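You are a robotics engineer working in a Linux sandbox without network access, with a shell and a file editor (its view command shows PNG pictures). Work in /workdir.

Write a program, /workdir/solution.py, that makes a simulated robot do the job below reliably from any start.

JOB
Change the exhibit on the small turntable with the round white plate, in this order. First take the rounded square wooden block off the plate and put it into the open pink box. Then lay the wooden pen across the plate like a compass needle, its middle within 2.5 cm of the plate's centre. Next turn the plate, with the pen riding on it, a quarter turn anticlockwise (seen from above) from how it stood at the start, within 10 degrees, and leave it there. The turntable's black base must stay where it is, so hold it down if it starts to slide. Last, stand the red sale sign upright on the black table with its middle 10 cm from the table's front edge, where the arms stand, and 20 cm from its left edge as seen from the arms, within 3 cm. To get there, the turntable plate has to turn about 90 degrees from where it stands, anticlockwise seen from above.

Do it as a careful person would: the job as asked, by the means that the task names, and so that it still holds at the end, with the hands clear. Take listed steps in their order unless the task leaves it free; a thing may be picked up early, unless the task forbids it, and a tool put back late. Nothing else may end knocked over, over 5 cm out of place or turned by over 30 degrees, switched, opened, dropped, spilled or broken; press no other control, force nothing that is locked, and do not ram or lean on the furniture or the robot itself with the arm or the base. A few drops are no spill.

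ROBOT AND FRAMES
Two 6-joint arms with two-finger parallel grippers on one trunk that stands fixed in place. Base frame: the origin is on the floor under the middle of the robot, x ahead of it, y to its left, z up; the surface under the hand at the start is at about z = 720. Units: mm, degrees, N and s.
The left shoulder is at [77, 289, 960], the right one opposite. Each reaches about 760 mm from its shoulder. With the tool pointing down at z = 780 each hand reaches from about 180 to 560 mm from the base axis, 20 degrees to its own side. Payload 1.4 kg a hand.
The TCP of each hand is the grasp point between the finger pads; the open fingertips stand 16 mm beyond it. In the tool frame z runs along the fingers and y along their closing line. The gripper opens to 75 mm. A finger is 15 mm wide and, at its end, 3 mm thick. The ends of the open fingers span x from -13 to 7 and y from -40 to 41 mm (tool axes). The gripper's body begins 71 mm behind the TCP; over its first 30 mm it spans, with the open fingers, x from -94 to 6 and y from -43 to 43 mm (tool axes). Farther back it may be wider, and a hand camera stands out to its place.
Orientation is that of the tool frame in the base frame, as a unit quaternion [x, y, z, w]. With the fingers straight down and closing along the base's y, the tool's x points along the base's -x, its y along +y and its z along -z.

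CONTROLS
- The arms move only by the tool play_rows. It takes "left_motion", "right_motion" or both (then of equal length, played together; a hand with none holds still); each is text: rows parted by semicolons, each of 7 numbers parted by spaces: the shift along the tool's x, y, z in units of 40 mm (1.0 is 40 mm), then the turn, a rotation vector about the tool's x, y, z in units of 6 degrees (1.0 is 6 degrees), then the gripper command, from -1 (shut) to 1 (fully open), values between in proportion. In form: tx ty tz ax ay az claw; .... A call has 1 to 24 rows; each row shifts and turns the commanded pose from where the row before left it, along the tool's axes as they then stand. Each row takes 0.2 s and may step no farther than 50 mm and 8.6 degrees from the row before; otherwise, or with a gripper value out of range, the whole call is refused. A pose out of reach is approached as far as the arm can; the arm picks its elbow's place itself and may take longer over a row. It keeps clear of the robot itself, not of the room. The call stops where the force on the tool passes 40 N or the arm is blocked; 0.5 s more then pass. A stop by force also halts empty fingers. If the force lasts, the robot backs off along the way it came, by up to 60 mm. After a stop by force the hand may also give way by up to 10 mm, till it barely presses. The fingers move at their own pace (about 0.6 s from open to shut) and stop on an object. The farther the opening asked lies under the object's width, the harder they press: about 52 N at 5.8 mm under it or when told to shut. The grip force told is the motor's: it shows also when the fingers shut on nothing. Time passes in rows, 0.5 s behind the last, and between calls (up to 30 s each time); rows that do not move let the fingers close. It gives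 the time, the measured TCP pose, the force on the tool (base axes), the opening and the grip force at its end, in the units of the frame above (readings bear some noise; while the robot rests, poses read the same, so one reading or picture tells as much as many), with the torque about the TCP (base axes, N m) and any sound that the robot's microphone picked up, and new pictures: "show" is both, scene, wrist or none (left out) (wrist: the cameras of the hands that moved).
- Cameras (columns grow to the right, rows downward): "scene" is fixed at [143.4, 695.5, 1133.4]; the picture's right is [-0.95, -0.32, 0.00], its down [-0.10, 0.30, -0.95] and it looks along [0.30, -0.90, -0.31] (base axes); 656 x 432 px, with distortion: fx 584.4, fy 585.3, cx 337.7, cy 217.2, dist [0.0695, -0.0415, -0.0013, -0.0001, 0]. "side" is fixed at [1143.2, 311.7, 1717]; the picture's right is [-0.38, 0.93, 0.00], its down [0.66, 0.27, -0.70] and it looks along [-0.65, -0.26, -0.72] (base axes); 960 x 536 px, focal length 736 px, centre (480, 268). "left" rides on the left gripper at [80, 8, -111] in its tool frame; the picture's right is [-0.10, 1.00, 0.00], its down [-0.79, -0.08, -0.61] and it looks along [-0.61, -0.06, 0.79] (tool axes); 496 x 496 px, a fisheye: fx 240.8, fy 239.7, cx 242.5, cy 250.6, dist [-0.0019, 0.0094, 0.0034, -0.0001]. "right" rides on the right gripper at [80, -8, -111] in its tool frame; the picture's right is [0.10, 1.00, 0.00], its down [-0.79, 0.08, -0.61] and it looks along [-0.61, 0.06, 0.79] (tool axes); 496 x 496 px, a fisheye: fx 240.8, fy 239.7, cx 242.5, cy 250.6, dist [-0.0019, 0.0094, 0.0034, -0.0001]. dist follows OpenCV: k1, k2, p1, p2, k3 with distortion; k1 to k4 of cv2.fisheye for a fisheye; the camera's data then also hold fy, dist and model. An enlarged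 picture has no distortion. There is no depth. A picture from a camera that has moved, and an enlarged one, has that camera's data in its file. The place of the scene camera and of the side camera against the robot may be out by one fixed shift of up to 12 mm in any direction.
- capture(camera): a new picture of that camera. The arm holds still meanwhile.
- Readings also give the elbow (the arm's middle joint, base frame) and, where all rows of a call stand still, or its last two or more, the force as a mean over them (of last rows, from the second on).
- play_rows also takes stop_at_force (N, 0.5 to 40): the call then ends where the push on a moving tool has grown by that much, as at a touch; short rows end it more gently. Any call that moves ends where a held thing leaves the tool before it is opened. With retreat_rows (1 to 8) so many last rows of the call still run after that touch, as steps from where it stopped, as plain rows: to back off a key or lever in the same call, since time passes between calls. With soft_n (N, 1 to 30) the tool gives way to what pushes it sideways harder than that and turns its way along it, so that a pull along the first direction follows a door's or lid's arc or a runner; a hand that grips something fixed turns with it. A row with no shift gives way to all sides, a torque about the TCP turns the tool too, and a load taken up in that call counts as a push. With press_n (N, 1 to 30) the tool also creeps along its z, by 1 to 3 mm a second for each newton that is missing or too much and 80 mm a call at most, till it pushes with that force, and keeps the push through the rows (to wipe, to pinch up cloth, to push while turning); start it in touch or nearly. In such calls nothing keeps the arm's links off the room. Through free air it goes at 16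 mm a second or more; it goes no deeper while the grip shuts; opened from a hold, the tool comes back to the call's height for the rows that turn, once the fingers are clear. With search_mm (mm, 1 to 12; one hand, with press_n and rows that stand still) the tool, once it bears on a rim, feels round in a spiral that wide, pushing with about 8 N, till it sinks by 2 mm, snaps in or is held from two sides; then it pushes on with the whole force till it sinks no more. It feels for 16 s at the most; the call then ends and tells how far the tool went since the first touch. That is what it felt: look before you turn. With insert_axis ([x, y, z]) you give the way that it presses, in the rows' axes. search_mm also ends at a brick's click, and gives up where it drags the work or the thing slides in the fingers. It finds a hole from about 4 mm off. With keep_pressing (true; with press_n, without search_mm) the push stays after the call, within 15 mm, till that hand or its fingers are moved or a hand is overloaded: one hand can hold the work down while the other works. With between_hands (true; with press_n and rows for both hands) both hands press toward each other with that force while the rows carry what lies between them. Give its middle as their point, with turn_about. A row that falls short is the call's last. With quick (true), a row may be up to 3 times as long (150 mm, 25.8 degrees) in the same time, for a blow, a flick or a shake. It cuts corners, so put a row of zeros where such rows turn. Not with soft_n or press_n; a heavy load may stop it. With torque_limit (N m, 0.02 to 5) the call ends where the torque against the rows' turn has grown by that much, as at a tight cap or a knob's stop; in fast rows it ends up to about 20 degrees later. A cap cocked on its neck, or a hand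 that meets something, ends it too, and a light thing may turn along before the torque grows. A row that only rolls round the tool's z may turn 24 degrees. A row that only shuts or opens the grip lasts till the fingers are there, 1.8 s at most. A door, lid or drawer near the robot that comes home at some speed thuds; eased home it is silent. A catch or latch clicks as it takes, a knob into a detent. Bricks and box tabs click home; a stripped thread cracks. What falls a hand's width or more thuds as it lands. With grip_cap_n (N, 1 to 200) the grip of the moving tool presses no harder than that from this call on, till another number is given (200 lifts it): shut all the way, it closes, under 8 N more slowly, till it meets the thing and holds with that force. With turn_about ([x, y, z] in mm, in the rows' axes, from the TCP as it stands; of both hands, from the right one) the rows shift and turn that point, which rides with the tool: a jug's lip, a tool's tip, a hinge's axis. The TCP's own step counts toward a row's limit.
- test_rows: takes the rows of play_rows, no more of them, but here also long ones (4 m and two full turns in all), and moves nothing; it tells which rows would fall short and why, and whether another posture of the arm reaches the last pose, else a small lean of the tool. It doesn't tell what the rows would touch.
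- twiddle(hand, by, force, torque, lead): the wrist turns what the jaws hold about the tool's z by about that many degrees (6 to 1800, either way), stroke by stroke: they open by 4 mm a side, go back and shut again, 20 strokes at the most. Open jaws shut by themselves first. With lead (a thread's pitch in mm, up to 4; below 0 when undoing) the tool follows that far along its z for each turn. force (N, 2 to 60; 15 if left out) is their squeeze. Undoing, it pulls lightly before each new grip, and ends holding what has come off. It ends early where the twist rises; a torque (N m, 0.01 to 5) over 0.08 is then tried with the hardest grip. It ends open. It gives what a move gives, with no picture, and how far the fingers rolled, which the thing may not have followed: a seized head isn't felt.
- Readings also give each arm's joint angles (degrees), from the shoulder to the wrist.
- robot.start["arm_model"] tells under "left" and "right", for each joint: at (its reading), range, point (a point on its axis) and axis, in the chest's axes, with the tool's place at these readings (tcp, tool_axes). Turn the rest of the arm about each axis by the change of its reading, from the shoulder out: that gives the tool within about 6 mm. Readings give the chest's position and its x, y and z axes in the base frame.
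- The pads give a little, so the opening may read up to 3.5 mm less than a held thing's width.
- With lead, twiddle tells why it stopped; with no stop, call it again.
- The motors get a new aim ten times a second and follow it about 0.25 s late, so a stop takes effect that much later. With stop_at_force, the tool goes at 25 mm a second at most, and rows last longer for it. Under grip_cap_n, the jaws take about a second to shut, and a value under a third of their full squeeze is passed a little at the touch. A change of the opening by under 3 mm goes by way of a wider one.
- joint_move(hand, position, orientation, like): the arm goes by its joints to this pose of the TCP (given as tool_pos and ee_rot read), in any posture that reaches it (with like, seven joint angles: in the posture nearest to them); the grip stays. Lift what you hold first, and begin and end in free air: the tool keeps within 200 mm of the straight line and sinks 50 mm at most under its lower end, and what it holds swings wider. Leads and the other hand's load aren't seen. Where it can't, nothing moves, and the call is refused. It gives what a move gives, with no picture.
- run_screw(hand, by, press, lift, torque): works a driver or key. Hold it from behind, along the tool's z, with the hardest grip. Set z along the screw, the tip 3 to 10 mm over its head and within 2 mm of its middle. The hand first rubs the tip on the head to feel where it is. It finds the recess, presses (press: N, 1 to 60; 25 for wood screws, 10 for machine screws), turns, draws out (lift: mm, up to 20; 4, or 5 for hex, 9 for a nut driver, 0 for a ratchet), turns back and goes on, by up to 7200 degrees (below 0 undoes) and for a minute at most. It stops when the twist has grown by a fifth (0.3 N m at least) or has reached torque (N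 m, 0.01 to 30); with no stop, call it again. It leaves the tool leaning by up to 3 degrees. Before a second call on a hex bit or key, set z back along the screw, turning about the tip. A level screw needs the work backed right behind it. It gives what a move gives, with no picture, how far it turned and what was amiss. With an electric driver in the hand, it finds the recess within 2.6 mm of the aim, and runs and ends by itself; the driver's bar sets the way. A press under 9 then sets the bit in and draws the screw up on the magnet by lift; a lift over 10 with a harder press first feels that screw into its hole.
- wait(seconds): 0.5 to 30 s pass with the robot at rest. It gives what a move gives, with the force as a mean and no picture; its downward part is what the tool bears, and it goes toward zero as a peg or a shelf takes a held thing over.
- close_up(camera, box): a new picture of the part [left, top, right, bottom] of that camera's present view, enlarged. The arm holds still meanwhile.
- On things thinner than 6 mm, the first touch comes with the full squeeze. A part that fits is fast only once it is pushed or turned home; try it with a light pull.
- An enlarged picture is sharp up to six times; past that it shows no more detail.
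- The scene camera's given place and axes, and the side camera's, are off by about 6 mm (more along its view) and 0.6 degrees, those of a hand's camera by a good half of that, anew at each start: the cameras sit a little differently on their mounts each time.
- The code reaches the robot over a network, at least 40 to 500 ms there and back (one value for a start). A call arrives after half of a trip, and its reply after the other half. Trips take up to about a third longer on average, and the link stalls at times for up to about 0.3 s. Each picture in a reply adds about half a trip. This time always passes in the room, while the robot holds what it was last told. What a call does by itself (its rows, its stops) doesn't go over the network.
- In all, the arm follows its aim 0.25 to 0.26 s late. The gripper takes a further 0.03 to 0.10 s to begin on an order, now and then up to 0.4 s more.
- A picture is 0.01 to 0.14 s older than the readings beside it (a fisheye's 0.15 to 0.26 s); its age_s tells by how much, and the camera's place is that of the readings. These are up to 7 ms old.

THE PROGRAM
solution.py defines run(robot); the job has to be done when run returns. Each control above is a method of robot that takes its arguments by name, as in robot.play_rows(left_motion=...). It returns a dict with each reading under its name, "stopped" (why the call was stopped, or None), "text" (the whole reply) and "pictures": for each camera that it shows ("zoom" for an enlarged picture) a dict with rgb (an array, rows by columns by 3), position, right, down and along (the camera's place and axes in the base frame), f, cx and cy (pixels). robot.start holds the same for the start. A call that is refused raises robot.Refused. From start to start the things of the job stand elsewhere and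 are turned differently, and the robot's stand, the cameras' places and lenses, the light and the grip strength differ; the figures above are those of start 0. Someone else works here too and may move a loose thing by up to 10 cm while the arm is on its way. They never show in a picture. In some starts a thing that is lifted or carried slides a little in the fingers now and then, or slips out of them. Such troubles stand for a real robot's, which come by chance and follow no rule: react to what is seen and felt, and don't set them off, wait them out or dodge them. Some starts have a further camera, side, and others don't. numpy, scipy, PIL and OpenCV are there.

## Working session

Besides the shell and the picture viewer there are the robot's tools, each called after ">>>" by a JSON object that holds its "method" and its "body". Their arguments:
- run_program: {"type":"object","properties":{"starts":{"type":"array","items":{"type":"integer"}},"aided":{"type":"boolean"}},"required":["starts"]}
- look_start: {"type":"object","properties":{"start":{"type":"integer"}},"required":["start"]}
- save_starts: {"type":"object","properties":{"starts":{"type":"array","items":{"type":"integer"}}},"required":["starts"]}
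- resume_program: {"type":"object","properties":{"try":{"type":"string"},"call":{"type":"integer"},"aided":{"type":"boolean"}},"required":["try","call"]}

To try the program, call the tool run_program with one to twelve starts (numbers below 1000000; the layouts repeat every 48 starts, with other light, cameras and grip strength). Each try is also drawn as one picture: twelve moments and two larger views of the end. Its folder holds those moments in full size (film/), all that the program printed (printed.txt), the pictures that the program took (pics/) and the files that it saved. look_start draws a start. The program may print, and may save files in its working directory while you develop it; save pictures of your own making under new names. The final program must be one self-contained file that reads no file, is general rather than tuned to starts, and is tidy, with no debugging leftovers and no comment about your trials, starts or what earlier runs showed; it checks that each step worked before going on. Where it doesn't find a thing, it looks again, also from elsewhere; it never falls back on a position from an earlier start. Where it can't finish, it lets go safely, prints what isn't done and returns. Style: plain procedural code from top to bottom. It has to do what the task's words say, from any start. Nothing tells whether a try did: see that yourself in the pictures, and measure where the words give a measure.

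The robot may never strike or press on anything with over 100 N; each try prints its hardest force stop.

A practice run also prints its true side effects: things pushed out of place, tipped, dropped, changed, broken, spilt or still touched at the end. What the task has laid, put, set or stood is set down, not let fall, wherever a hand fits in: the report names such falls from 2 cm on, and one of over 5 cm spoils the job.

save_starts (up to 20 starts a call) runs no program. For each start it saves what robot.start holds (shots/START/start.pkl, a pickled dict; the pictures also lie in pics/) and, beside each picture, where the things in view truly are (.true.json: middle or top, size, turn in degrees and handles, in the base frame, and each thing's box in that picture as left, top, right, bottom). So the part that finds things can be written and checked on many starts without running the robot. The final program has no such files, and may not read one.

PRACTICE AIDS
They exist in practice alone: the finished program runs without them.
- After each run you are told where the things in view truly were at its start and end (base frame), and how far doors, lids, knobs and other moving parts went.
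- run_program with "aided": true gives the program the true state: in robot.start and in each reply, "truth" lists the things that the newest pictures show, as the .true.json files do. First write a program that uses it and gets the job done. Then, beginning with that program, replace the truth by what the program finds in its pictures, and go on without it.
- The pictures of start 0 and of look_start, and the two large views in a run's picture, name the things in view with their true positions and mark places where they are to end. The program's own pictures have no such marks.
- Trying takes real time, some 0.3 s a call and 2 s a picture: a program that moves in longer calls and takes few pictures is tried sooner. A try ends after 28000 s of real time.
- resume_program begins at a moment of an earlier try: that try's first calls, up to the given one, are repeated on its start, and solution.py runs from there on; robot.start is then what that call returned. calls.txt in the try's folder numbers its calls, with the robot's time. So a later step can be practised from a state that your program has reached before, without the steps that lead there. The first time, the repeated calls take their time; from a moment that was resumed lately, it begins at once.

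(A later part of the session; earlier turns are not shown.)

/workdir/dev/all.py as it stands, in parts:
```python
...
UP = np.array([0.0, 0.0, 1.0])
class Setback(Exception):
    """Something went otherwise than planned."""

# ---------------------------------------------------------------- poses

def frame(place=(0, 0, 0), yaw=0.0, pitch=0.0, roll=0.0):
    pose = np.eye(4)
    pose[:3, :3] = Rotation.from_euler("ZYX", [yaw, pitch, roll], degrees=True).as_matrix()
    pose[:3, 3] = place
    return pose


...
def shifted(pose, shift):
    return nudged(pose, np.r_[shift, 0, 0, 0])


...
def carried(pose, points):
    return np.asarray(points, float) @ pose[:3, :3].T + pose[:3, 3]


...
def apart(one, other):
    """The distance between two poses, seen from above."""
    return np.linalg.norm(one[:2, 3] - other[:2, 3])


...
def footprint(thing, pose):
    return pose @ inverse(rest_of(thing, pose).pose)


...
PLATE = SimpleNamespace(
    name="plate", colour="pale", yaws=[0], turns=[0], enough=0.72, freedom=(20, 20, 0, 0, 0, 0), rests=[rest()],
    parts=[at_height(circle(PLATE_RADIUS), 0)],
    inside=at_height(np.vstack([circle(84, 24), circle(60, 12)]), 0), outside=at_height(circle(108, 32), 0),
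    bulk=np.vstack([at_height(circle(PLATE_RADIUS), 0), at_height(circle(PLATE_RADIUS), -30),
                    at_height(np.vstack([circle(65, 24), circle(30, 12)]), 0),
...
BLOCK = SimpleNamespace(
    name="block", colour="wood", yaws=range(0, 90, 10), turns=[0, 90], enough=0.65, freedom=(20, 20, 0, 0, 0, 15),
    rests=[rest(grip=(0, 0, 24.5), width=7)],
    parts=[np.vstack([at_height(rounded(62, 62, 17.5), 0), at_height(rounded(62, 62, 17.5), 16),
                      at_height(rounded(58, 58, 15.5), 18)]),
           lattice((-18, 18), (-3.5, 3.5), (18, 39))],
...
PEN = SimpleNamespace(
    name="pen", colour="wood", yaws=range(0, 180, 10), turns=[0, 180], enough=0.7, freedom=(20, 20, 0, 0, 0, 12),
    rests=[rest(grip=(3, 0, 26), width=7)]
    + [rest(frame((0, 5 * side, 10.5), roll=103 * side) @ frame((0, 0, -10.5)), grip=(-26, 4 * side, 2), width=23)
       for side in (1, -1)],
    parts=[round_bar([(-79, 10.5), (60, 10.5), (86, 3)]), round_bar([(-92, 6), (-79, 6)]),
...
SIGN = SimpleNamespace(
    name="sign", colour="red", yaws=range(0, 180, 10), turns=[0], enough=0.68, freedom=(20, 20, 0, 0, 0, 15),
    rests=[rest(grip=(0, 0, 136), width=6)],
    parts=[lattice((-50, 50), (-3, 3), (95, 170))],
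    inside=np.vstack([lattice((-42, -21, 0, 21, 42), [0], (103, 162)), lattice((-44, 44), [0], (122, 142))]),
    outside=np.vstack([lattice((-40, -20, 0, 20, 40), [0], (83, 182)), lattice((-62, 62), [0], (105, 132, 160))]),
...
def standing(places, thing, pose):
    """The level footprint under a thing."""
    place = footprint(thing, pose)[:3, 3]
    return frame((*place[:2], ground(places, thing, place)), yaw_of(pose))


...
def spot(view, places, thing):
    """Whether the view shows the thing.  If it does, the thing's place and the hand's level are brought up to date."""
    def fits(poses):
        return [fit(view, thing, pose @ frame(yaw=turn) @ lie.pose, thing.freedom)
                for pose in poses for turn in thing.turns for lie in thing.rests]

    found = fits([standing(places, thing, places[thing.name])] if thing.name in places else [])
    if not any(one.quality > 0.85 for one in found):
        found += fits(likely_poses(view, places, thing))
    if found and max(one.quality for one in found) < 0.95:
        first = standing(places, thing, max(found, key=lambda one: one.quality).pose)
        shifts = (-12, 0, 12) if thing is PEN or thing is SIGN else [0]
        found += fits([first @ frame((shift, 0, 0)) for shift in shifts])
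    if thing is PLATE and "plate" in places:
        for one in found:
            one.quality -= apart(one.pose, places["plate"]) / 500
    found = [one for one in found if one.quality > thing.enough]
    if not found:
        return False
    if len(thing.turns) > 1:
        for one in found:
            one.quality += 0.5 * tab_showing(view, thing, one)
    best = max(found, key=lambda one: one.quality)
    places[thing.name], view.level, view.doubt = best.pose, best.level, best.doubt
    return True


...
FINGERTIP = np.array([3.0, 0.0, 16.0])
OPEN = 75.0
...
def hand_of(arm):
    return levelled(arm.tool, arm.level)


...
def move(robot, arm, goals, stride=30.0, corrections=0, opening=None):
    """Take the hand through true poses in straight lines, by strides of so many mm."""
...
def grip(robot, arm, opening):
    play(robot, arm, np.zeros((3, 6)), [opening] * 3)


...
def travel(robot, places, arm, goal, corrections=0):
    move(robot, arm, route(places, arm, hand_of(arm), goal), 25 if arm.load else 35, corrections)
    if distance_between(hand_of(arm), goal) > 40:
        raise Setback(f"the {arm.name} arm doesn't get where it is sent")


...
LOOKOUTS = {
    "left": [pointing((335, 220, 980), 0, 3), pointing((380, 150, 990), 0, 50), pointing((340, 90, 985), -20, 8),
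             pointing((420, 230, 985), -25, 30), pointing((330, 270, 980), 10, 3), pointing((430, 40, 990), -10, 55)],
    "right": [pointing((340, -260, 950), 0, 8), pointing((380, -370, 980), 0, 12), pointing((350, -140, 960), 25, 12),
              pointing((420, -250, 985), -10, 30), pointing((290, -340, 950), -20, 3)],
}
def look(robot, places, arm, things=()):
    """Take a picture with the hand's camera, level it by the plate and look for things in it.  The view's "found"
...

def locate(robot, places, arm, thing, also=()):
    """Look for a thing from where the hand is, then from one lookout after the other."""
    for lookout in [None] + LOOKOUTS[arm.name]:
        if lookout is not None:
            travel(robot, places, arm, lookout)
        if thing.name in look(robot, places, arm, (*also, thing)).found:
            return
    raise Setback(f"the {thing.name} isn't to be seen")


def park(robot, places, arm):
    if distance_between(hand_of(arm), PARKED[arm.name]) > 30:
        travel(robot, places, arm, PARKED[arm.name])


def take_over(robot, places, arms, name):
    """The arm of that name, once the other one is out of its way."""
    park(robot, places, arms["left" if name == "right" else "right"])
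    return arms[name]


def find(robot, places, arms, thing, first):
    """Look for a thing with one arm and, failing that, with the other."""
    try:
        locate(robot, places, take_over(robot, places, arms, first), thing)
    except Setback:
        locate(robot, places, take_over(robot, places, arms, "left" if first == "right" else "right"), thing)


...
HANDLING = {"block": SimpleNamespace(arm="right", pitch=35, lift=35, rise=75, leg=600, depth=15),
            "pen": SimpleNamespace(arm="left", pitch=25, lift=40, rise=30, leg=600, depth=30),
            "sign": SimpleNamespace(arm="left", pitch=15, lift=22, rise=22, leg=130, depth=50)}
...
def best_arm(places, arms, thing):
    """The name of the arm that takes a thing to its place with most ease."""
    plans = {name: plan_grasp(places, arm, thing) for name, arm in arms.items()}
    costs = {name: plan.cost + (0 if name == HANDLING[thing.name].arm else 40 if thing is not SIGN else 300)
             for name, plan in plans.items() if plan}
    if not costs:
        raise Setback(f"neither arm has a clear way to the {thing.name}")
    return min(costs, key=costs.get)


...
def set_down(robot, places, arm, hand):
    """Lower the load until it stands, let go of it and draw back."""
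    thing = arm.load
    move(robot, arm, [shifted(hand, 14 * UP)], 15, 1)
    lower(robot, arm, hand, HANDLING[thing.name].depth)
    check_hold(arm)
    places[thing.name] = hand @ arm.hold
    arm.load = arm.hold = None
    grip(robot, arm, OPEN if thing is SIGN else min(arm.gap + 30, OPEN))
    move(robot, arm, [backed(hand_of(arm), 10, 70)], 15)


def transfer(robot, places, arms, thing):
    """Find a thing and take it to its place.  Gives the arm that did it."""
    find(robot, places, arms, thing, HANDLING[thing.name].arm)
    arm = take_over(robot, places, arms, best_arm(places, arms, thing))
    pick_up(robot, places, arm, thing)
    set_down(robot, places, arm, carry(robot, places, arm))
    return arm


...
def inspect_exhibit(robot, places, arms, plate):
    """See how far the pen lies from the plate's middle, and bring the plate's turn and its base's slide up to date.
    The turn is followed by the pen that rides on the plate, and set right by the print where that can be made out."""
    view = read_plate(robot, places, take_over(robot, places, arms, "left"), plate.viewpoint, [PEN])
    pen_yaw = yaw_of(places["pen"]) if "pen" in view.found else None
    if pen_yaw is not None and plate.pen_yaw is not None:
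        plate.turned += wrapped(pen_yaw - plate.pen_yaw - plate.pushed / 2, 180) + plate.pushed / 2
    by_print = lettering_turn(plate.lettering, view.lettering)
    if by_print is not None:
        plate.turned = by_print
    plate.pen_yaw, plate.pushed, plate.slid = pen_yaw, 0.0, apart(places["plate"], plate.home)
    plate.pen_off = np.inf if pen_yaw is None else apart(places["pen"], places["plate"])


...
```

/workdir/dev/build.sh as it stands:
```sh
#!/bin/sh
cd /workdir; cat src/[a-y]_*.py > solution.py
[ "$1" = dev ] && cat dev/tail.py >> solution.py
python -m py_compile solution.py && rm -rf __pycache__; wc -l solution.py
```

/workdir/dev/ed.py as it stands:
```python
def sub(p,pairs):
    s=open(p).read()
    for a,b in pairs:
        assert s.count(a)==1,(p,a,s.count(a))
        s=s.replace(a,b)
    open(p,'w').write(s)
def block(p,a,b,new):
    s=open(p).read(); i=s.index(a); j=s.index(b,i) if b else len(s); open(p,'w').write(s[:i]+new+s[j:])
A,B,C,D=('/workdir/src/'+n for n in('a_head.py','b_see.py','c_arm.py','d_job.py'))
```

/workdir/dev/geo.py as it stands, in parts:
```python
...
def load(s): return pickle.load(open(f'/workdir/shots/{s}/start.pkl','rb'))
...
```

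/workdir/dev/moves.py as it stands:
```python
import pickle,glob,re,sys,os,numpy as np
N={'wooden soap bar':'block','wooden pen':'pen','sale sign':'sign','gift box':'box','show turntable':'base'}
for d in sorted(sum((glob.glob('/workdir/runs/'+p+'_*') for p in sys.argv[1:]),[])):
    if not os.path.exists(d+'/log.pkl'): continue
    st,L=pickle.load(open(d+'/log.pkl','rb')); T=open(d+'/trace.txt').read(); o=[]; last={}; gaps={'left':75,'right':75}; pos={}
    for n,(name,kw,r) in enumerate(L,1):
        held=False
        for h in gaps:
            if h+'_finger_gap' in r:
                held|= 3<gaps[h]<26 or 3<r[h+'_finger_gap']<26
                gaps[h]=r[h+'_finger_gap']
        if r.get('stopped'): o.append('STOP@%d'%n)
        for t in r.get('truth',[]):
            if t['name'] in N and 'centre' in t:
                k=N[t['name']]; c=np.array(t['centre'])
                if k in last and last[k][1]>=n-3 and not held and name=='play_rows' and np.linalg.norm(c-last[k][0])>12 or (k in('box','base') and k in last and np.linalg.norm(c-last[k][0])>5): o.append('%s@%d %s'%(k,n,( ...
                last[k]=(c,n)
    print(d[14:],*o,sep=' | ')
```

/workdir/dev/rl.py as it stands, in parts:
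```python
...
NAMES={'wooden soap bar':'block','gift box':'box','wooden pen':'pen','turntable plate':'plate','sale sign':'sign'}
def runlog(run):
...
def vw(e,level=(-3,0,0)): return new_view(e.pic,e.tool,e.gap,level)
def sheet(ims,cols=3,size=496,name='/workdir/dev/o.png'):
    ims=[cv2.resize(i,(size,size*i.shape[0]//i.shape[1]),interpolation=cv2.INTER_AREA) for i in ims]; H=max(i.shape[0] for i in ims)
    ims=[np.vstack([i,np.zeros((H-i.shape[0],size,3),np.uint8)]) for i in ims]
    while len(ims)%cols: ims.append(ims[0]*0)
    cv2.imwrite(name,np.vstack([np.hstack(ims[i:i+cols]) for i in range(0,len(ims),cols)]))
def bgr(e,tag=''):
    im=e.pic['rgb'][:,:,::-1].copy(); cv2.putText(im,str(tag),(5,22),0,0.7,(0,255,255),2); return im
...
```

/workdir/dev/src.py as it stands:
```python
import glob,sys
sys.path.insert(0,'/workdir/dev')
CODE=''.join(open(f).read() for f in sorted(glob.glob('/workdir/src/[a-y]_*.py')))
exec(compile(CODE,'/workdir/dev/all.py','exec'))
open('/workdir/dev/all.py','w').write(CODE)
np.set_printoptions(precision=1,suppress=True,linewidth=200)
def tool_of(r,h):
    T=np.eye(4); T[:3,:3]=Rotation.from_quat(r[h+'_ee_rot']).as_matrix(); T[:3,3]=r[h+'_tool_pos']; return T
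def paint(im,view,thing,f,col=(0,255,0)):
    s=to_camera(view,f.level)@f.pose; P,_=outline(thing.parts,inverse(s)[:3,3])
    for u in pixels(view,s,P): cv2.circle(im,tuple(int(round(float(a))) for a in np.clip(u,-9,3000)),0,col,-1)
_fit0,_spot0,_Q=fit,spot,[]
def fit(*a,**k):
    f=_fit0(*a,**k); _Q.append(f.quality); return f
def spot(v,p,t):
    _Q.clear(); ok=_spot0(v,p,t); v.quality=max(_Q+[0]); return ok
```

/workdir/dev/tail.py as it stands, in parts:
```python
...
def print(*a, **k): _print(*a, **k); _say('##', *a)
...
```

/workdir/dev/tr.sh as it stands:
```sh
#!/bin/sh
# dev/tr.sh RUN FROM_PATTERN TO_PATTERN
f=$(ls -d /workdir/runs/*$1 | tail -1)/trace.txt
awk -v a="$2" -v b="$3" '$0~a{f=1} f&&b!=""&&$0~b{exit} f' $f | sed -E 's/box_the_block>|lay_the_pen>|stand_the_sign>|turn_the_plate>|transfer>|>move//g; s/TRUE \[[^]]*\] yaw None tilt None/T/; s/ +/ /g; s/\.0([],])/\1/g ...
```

```bash
cd /workdir && dev/tr.sh 017_start66 'lay_the_pen' 'stand_the_sign' | cut -c1-280; dev/tr.sh 017_start66 'check_the' '' | cut -c1-280; python dev/score.py 017; python dev/moves.py '017'
```

```text
34-34 r find>take_over>park>travel 1 [ 320 -310 980] y0 p15 err [-0.6 1.4 1.3] 0.7 gap 36.2 F [ 0 2 -2]35 L; plate q0.99 at [420.2 -95.7 762. ] T 0.2; pen q0.98 at [483.9 166.5 720. ] yaw -1 tilt 0 TRUE [483, 169, 741] yaw 0.0 tilt 0 ; level [ 3.7 0.8 -3.5]
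36-37 l pick_up>advance 14 [472 167 834] y-1 p25 err [ 0.7 -0.5 -1.6] 0.5 gap 75.0 F [ 5 -1 -1]
38 L; plate q1.00 at [425. -89.7 762. ] T 0.2; pen q0.97 at [489. 173.1 720. ] yaw -1 tilt 0 TRUE [483, 169, 741] yaw 0.0 tilt 0 ; level [ 3.7 -0.5 -4.4]
39-39 l pick_up 1 [488 173 787] y-1 p25 err [-0.7 -0.4 0.7] 0.4 gap 51.0 F [-4 0 1]
40-40 l pick_up 1 [488 173 762] y-1 p25 err [-0.1 -0.3 0.7] 0.1 gap 51.0 F [0 0 2]
## setback: the fingers missed the pen
43-43 l clear_hands>let_go 1 [482 174 839] y-2 p25 err [ 2.9 -0.2 1.2] 0.5 gap 29.9 F [ 0 1 -2]
44-44 l clear_hands>park>travel 2 [320 310 980] y0 p15 err [0.6 1.2 1.1] 0.2 gap 29.9 F [ 0 -1 -1]
45 L; plate q0.99 at [420.7 -95.4 762. ] T 0.2; pen q0.91 at [511.2 93.1 732.9] yaw -10 tilt 103 TRUE [514, 116, 728] yaw -9.0 tilt 103 ; level [ 4.5 1. -3.6]
47-48 l pick_up>advance 17 [473 111 810] y-10 p25 err [-5.1 2.6 -3.4] 1.2 gap 74.5 F [ 2 -1 0]
49 L; plate q0.99 at [428.2 -90.2 762. ] T 0.2; pen q0.91 at [514.9 101.5 732.9] yaw -11 tilt 103 TRUE [514, 116, 728] yaw -9.0 tilt 103 ; level [ 3.7 -0.8 -3.7]
50-51 l pick_up 1 [487 118 763] y-11 p25 err [-0.1 1.1 -1.5] 0.4 gap 66.5 F [ 4 -2 -1]
52-52 l pick_up 1 [487 118 738] y-11 p25 err [-1.3 -0.6 1.4] 0.4 gap 66.5 F [0 1 1]
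54-55 l pick_up 1 [486 117 779] y-11 p25 err [-0.3 0.4 -0.6] 0.4 gap 19.9 F [ 2 -2 -2]
56 L; held q0.86/0.87 [513.5 103.2 772.1] yaw -9 tilt 103 change [-1.2 -0.2 1.1 -0. -2.2 -0.5] TRUE ([513, 118, 767], -7, 104); plate q0.99 at [427.1 -88.3 762. ] T 0.2; level [ 4.2 -0.7 -3.7]
57-58 l carry>advance 12 [400 -75 811] y-39 p25 err [ 1.7 0.5 -0.2] 0.1 gap 19.7 F [-4 4 0]
59 L; held q0.70/0.76 [ 423.3 -103.1 804.7] yaw -37 tilt 103 change [ 4.7 0.1 -0.3 -0. 1. 0.2] TRUE ([424, -93, 797], -36, 105); plate q0.95 at [435.6 -90.7 762. ] T 0.2; level [ 2.6 -1.8 -2.8]
60-60 l set_down 1 [405 -74 795] y-37 p25 err [ 0.5 1. -1.1] 0.0 gap 19.6 F [-3 4 1]
61-61 l set_down>lower 1 [405 -74 788] y-37 p25 err [-0.7 -0.6 -0.3] 0.3 gap 19.6 F [-3 5 1]
62-62 l set_down>lower 1 [405 -74 783] y-37 p25 err [-0.5 -1. 0.9] 0.1 gap 19.6 F [-4 5 2]
63-63 l set_down>lower 1 [405 -74 779] y-37 p25 err [ 1. -1.7 3.9] 0.6 gap 19.4 F [-1 0 2]
64-64 l set_down>lower 1 [405 -74 778] y-37 p25 err [ 0.1 -2.4 4.8] 0.4 gap 19.4 F [0 0 4]
66-66 l set_down 1 [403 -74 861] y-37 p26 err [ 0.3 1.6 -8.4] 0.8 gap 49.5 F [ 0 0 -2]
67-68 l inspect_exhibit>read_plate>travel 1 [426 -88 894] y-47 p25 err [-0.9 2.7 -7.4] 0.3 gap 49.5 F [ 2 -4 0]
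69 L; plate q0.98 at [436.8 -89.7 762. ] T -8.0; pen q0.92 at [430.2 -84.7 774.9] yaw -38 tilt 103 TRUE [433, -77, 770] yaw -36.0 tilt 103 ; level [ 2.8 -1.4 -2.9]
 print -8.0
71-71 l inspect_exhibit>read_plate>travel 1 [426 -88 894] y-47 p25 err [-0.2 -0.5 1.6] 0.4 gap 49.5 F [-4 5 -1]
72 L; plate q0.97 at [435.9 -91. 762. ] T -8.0; pen q0.92 at [429.1 -85.8 774.9] yaw -38 tilt 103 TRUE [433, -77, 770] yaw -36.0 tilt 103 ; level [ 3.1 -1.6 -3. ]
 print -8.5
75-75 l push_plate_round>travel 1 [491 -49 838] y-46 p20 err [-6.8 7.7 -6.2] 1.4 gap 0.0 F [-3 1 0]
76-77 l push_plate_round 1 [491 -49 784] y-46 p20 err [1.3 1. 4.2] 0.2 gap 0.0 F [ 0 -2 -1]
78-78 l push_plate_round 1 [492 -48 775] y-46 p20 err [ 3.1 -1.3 7.5] 1.3 gap 0.0 F [-2 1 0]
79-79 l push_plate_round 17 [385 -39 783] y-46 p20 err [-0.1 -0.7 -2.3] 0.3 gap 0.0 F [ 2 -2 0]
80-80 l push_plate_round 1 [385 -39 858] y-46 p20 err [-0.9 1.5 -4.9] 0.7 gap 0.0 F [ 0 1 -3]
81-82 l inspect_exhibit>read_plate>travel 1 [426 -88 894] y-47 p25 err [ 2.7 -2.7 1.6] 0.7 gap 0.0 F [ 2 -1 2]
83 L; plate q0.92 at [435.2 -91.4 762. ] T 84.9; pen q0.84 at [ 429.5 -101.9 774.9] yaw 55 tilt 103 TRUE [407, -98, 770] yaw 56.0 tilt 103 ; level [ 3.2 -1.5 -2.7]
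 print 84.5
86-86 l push_plate_round>travel 1 [390 -35 838] y-46 p20 err [-2.6 -0.6 -2.6] 0.7 gap 0.0 F [ 2 -4 -1]
87-88 l push_plate_round 1 [390 -35 784] y-46 p20 err [ 0.6 -0.3 0.5] 0.4 gap 0.0 F [-4 4 0]
89-89 l push_plate_round 1 [391 -35 772] y-46 p20 err [-0.4 -0.9 8.3] 0.3 gap 0.0 F [0 0 6]
90-90 l push_plate_round 1 [385 -39 780] y-46 p20 err [ 2.6 0.9 -0. ] 0.4 gap 0.0 F [-2 3 4]
91-91 l push_plate_round 1 [385 -39 780] y-46 p20 err [-0.1 -1.6 0.1] 0.3 gap 0.0 F [-4 5 3]
92-92 l push_plate_round 1 [385 -40 857] y-46 p20 err [ -2.5 1.5 -10.6] 1.2 gap 0.0 F [ 1 0 -2]
93-93 l inspect_exhibit>read_plate>travel 1 [426 -88 894] y-47 p25 err [ 1.2 -0.8 0.4] 0.5 gap 0.0 F [ 6 -5 2]
94 L; plate q0.93 at [435. -91.2 762. ] T 89.6; pen q0.85 at [ 430.2 -102. 774.9] yaw 60 tilt 103 TRUE [407, -100, 770] yaw 61.0 tilt 103 ; level [ 3.5 -1.6 -2.7]
 print None

130-131 l check_the_exhibit>inspect_exhibit>read_plate>travel 1 [426 -88 894] y-47 p25 err [-1.3 0.1 -2.2] 0.3 gap 0.0 F [ 9 -8 2]132 L; plate q0.94 at [435.2 -91.4 762. ] T 89.6; pen q0.85 at [ 430.4 -102.4 774.9] yaw 60 tilt 103 TRUE [407, -100, 770] yaw 61.0 tilt 103 ; level [
 print 89.0
135-135 l clear_hands>let_go 1 [421 -85 972] y-47 p25 err [ -5.3 4.7 -16.8] 2.0 gap 74.6 F [ 4 -4 -1]
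136-136 l clear_hands>park>travel 1 [320 310 980] y0 p15 err [-4.5 1.4 -0.9] 0.9 gap 74.6 F [-1 0 -3]
## done

017_start26 | b1 p0 s1 | no box@24 q0.66
017_start33 | b3 p0 s0 | no box@22 q0.00
017_start46 | b3 p0 s1 s0 | no box@23 q0.07
017_start60 | b2 p0 s0 s1 | no box@22 q0.00
017_start61 | b1 p13 s0 s1 | plate@5 q0.92 off34 | no box@22 q0.18 | plate@34 q0.97 off40 | plate@122 q0.90 off40 | plate@126 q0.90 off38 | plate@129 q0.89 off38
017_start62 | b2 p0 s0 | no box@22 q0.13 | no sign@82 q0.37 | no sign@84 q0.00
017_start63 | b1 p1 s2 | no box@23 q0.00
017_start64 | b2 p1 s1 | no box@25 q0.00
017_start65 |  | block@24 q0.84 off38 | block@25 q0.83 off38 | block@26 q0.81 off39 | block@27 q0.82 off38
017_start66 | b1 p2 s0 | no box@22 q0.56
017_start67 | b2 p0 s0 s0 | no box@21 q0.00
017_start68 | b3 p3 s0 s0 | no box@24 q0.00
017_start26
017_start33 | box@29 [ 8 -1  0]
017_start46
017_start60
017_start61 | pen@58 [ 19  14 -12] | pen@72 [-44   8   0]
017_start62
017_start63
017_start64 | block@15 [41 10  0]
017_start65 | block@17 [-5 46  0]
017_start66 | pen@39 [ 31 -53 -13] | pen@79 [-26 -21   0]
017_start67
017_start68
```

```bash
cd /workdir && cat > dev/pc.py <<'E'
# per-call truth: python dev/pc.py RUN thing FROM TO
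exec(open('/workdir/dev/rl.py').read().split("if __name__")[0])
d=sorted(glob.glob('/workdir/runs/*'+sys.argv[1]))[-1]; st,L=pickle.load(open(d+'/log.pkl','rb'))
for n in range(int(sys.argv[3]),int(sys.argv[4])+1):
    name,kw,r=L[n-1]; tr={NAMES.get(t['name']):t for t in r.get('truth',[]) if 'centre' in t}; t=tr.get(sys.argv[2],{})
    h='left' if 'left_motion' in kw or kw.get('camera')=='left' else 'right'
    if h+'_tool_pos' not in r: print(n,name); continue
    T=tool_of(r,h)
    print(n,name[:4],h[0],np.array(r[h+'_tool_pos']),'tip',carried(T,FINGERTIP),'gap',r[h+'_finger_gap'],'F',r[h+'_wrist_force'],'|',t.get('centre'),t.get('yaw'),t.get('tilt'),'plate',tr.get('plate',{}).get('now'))
E
python dev/pc.py 017_start61 pen 49 60; python dev/pc.py 017_start66 pen 58 68; python dev/pc.py 017_start66 pen 38 44
```

```text
49 capture
50 play l [429.  -92.3 825.2] tip [430.2 -93.9 809. ] gap 6.0 F [4.8, -4.7, -1.1] | [429.0, -98.0, 801.0] -52.0 1 plate 0.5
51 play l [429.8 -93.3 822.1] tip [431.  -94.9 805.9] gap 6.0 F [-1.2, 0.7, -0.1] | [430.0, -98.0, 798.0] -52.0 1 plate 0.5
52 play l [429.1 -92.5 815.8] tip [430.2 -94.1 799.6] gap 6.0 F [1.1, -0.7, 0.9] | [429.0, -97.0, 792.0] -52.0 1 plate 0.5
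53 play l [429.8 -93.1 810.4] tip [431.  -94.6 794.2] gap 6.0 F [6.1, -5.3, 0.9] | [430.0, -98.0, 786.0] -52.0 1 plate 0.5
54 play l [428.6 -94.2 807.7] tip [429.9 -95.9 791.6] gap 6.0 F [4.3, -5.1, 0.7] | [430.0, -98.0, 784.0] -52.0 1 plate 0.5
55 play l [430.1 -93.  806.7] tip [431.3 -94.6 790.5] gap 6.0 F [-6.4, 6.0, 1.9] | [430.0, -98.0, 783.0] -52.0 1 plate 0.7
56 play l [429.3 -93.3 806.1] tip [430.5 -94.9 789.9] gap 6.0 F [-3.8, 2.6, 4.3] | [430.0, -98.0, 783.0] -52.0 1 plate 0.5
57 play l [430.  -93.7 805.4] tip [431.2 -95.3 789.2] gap 36.0 F [-1.6, 0.5, 3.5] | [436.0, -93.0, 782.0] -52.0 22 plate 0.1
58 play l [425.1 -88.7 872.5] tip [426.1 -90.1 856.3] gap 36.0 F [-8.7, 9.5, -1.7] | [455.0, -79.0, 770.0] -53.0 103 plate 0.1
59 play l [451.7 -84.8 899.2] tip [454.2 -87.4 883.3] gap 36.0 F [2.2, -2.6, -0.7] | [455.0, -79.0, 770.0] -53.0 103 plate 0.1
60 play l [447.3 -84.  899.8] tip [449.7 -86.5 883.9] gap 36.0 F [-1.1, 1.6, -1.5] | [455.0, -79.0, 770.0] -53.0 103 plate 0.1
58 play l [402.  -74.1 806.1] tip [404.2 -76.5 790.2] gap 19.7 F [-4.4, 4.4, -0.1] | [424.0, -93.0, 797.0] -36.0 105 plate 0.2
59 capture
60 play l [405.1 -73.5 790.8] tip [407.6 -75.6 774.8] gap 19.6 F [-3.1, 3.9, 1.0] | [429.0, -90.0, 782.0] -34.0 104 plate 0.2
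61 play l [403.9 -75.1 785.5] tip [406.4 -77.1 769.5] gap 19.6 F [-3.4, 4.9, 1.0] | [429.0, -91.0, 777.0] -34.0 104 plate 0.2
62 play l [404.1 -75.5 781.4] tip [406.6 -77.6 765.4] gap 19.6 F [-4.1, 4.7, 2.0] | [428.0, -93.0, 773.0] -35.0 104 plate 0.2
63 play l [405.6 -76.2 780.3] tip [408.  -78.4 764.4] gap 19.4 F [-1.1, 0.2, 2.1] | [428.0, -95.0, 772.0] -35.0 105 plate 1.1
64 play l [404.7 -76.9 780.1] tip [407.2 -79.1 764.2] gap 19.4 F [-0.1, -0.3, 4.5] | [429.0, -94.0, 772.0] -35.0 105 plate 0.9
65 play l [406.  -76.9 779.5] tip [408.6 -79.  763.6] gap 49.5 F [-3.0, 3.2, 3.2] | [437.0, -83.0, 771.0] -37.0 103 plate -7.5
66 play l [402.8 -72.6 850.1] tip [405.3 -74.5 834.1] gap 49.5 F [-0.1, -0.2, -1.9] | [433.0, -77.0, 770.0] -36.0 103 plate -8.0
67 play l [425.6 -90.  896.2] tip [427.6 -92.5 880.2] gap 49.5 F [2.6, -3.7, 1.5] | [433.0, -77.0, 770.0] -36.0 103 plate -8.0
68 play l [424.8 -85.6 884. ] tip [426.7 -88.  868. ] gap 49.5 F [2.0, -3.5, -0.4] | [433.0, -77.0, 770.0] -36.0 103 plate -8.0
38 capture
39 play l [487.3 172.8 783.8] tip [490.1 172.7 767.8] gap 51.0 F [-3.9, 0.4, 0.9] | [514.0, 116.0, 728.0] -9.0 103 plate 0.2
40 play l [487.9 172.9 758.8] tip [490.7 173.  742.8] gap 51.0 F [0.1, -0.2, 1.5] | [514.0, 116.0, 728.0] -9.0 103 plate 0.2
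41 play l [485.9 174.1 756.1] tip [488.7 174.3 740.1] gap 0.0 F [-3.2, 1.4, 1.1] | [514.0, 116.0, 728.0] -9.0 103 plate 0.2
42 play l [486.  174.4 756.2] tip [488.8 174.6 740.2] gap 29.9 F [-2.3, 1.0, 0.7] | [514.0, 116.0, 728.0] -9.0 103 plate 0.2
43 play l [484.7 174.2 836.5] tip [487.6 174.4 820.5] gap 29.9 F [0.0, 1.0, -2.0] | [514.0, 116.0, 728.0] -9.0 103 plate 0.2
44 play l [320.6 311.2 977.4] tip [320.6 311.3 961.1] gap 29.9 F [0.2, -1.3, -1.3] | [514.0, 116.0, 728.0] -9.0 103 plate 0.2
```

```bash
cd /workdir && python - <<'E'
exec(open('/workdir/dev/rl.py').read().split("if __name__")[0])
ims=[]
for r,ns in (('017_start61',[49,61,62]),('017_start66',[59,69]),('017_start65',[24])):
    E=runlog(r)
    for n in ns: ims.append(bgr(E[n],r[4:]+' %d'%n))
sheet(ims)
E
```

```text
(no output)
```

View /workdir/dev/o.png

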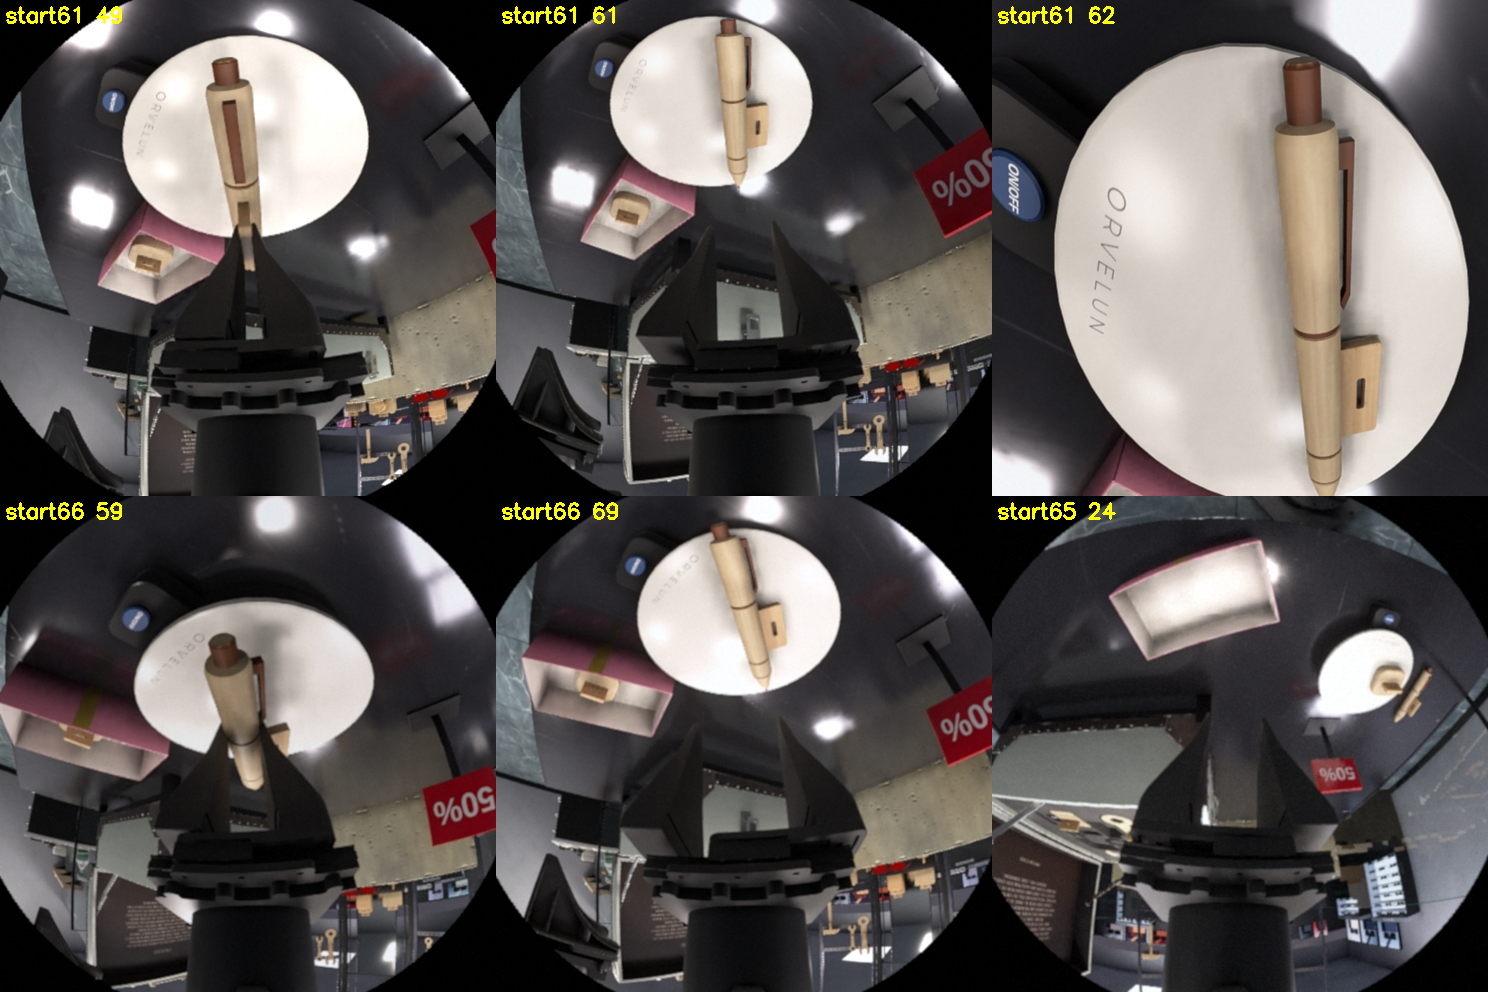

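```bash
cd /workdir && python - <<'E'
exec(open('dev/ed.py').read())
sub(A,[('grip=(-26, 4 * side, 2)','grip=(-33, 4 * side, 2)')])
sub(B,[('''    def fits(poses):
        return [fit(view, thing, pose @ frame(yaw=turn) @ lie.pose, thing.freedom)
                for pose in poses for turn in thing.turns for lie in thing.rests]
''','''    def fits(poses):
        fitted = [fit(view, thing, pose @ frame(yaw=turn) @ lie.pose, thing.freedom)
                  for pose in poses for turn in thing.turns for lie in thing.rests]
        for one in fitted:
            if abs(footprint(thing, one.pose)[2, 3] - standing(places, thing, one.pose)[2, 3]) > 10:
                one.quality -= 0.15
            if thing is PLATE and "plate" in places:
                one.quality -= apart(one.pose, places["plate"]) / 500
        return fitted
'''),
('''    if thing is PLATE and "plate" in places:
        for one in found:
            one.quality -= apart(one.pose, places["plate"]) / 500
''',''),
('''    """Whether the view shows the thing.  If it does, the thing's place and the hand's level are brought up to date."""
''','''    """Whether the view shows the thing.  If it does, the thing's place and the hand's level are brought up to date.
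    A fit counts less where the thing wouldn't rest on what is under it, or where the plate would have jumped."""
'''),
])
block(D,'def locate(','def park(','''def locate(robot, places, arm, thing, also=(), usable=lambda: True):
    """Look for a thing from where the hand is, then from one lookout after the other, until it is seen at a place
    that is usable."""
    for lookout in [None] + LOOKOUTS[arm.name]:
        if lookout is not None:
            travel(robot, places, arm, lookout)
        if thing.name in look(robot, places, arm, (*also, thing)).found and usable():
            return
    raise Setback(f"the {thing.name} isn't to be seen, or not within reach")


''')
block(D,'def find(','# ------','''def find(robot, places, arms, thing, first, usable=lambda: True):
    """Look for a thing with one arm and, failing that, with the other."""
    second = "left" if first == "right" else "right"
    try:
        locate(robot, places, take_over(robot, places, arms, first), thing, usable=usable)
    except Setback:
        locate(robot, places, take_over(robot, places, arms, second), thing, usable=usable)


''')
sub(D,[('''    """The name of the arm that takes a thing to its place with most ease."""''','''    """The name of the arm that takes a thing to its place with most ease, or None."""'''),
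('''    if not costs:
        raise Setback(f"neither arm has a clear way to the {thing.name}")
    return min(costs, key=costs.get)
''','''    return min(costs, key=costs.get, default=None)
'''),
('''    find(robot, places, arms, thing, HANDLING[thing.name].arm)
''','''    find(robot, places, arms, thing, HANDLING[thing.name].arm, usable=lambda: best_arm(places, arms, thing))
'''),
('''    """Lower the load until it stands, let go of it and draw back."""''','''    """Lower the load until it stands, let it settle between the slackened fingers, open them and draw back."""'''),
('''    grip(robot, arm, OPEN if thing is SIGN else min(arm.gap + 30, OPEN))
''','''    grip(robot, arm, arm.gap + 6)
    move(robot, arm, [shifted(hand_of(arm), 6 * UP)], 2, opening=OPEN if thing is SIGN else arm.gap + 24)
'''),
('''np.inf if pen_yaw is None else apart(places["pen"], places["plate"])''','''np.inf if pen_yaw is None else apart(footprint(PEN, places["pen"]), places["plate"])'''),
])
E
grep -n "set_down>" dev/score.py | head -3
python - <<'E'
exec(open('/workdir/dev/rl.py').read().split("if __name__")[0])
E=runlog('017_start65'); e=E[24]
v=vw(e,(-3.5,2.8,3.2)); P={'plate':frame((429,-35,762)),'block':frame((429.7,-43,762),-86)}
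print(spot(v,P,PLATE),spot(v,P,BLOCK),P['plate'][:3,3],P['block'][:3,3],v.quality,_Q)
E
```

```text
16:    for m in re.finditer(r'(\d+)-(\d+) [lr] (\w+)>.*set_down>lower>move.*\n(?=\d+-\d+ [lr] \S*set_down>move)',T):
True True [412.8 -55.9 762. ] [411.2 -13.9 762. ] 0.8455257075122807 [np.float64(0.7716305041664823), np.float64(0.6854237325493359), np.float64(0.6746142881088134), np.float64(0.7950965432504613), np.float64(0.4560817173047356), np.float64(0.4437508645633155), np.float64(0.7891185777825218), np.float64(0.8455257075122807), np.float64(0.7930977221683254), np.float64(0.6778813670501938)]
```

```bash
cd /workdir && dev/build.sh dev && cat > dev/res.py <<'E'
# end results from the logs of aided runs
import pickle,glob,sys,os,numpy as np
for d in sorted(sum((glob.glob('/workdir/runs/'+p+'_*') for p in sys.argv[1:]),[])):
    st,L=pickle.load(open(d+'/log.pkl','rb')); T={}
    for r in [st]+[c[2] for c in L]:
        for t in r.get('truth',[]):
            if 'centre' in t: T[t['name']]=t
    pc=np.array([t for t in st['truth'] if t['name']=='turntable plate'][0]['centre'][:2])
    f=lambda n,o:np.linalg.norm(np.array(T[n]['centre'][:2])-o)
    print(d[14:],'block z%.0f'%T['wooden soap bar']['centre'][2],'pen %.0f t%s'%(f('wooden pen',pc),T['wooden pen']['tilt']),'plate',T['turntable plate']['now'],'sign %.0f z%.0f'%(f('sale sign',pc+[-120,220]),T['sale sign']['centre'][2]))
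E
python dev/res.py 017
```

```text
1208 solution.py
017_start26 block z743 pen 4 t0 plate 91.6 sign 8 z805
017_start33 block z743 pen 2 t0 plate 91.7 sign 5 z805
017_start46 block z743 pen 1 t0 plate 90.1 sign 12 z805
017_start60 block z743 pen 2 t0 plate 88.8 sign 6 z805
017_start61 block z743 pen 33 t103 plate 89.4 sign 1 z805
017_start62 block z743 pen 2 t0 plate 90.0 sign 9 z805
017_start63 block z743 pen 2 t0 plate 89.7 sign 16 z805
017_start64 block z743 pen 2 t0 plate 90.6 sign 16 z805
017_start65 block z782 pen 191 t0 plate -0.0 sign 390 z805
017_start66 block z743 pen 23 t103 plate 89.6 sign 4 z805
017_start67 block z743 pen 3 t0 plate 91.0 sign 7 z805
017_start68 block z743 pen 3 t0 plate 90.1 sign 12 z805
```

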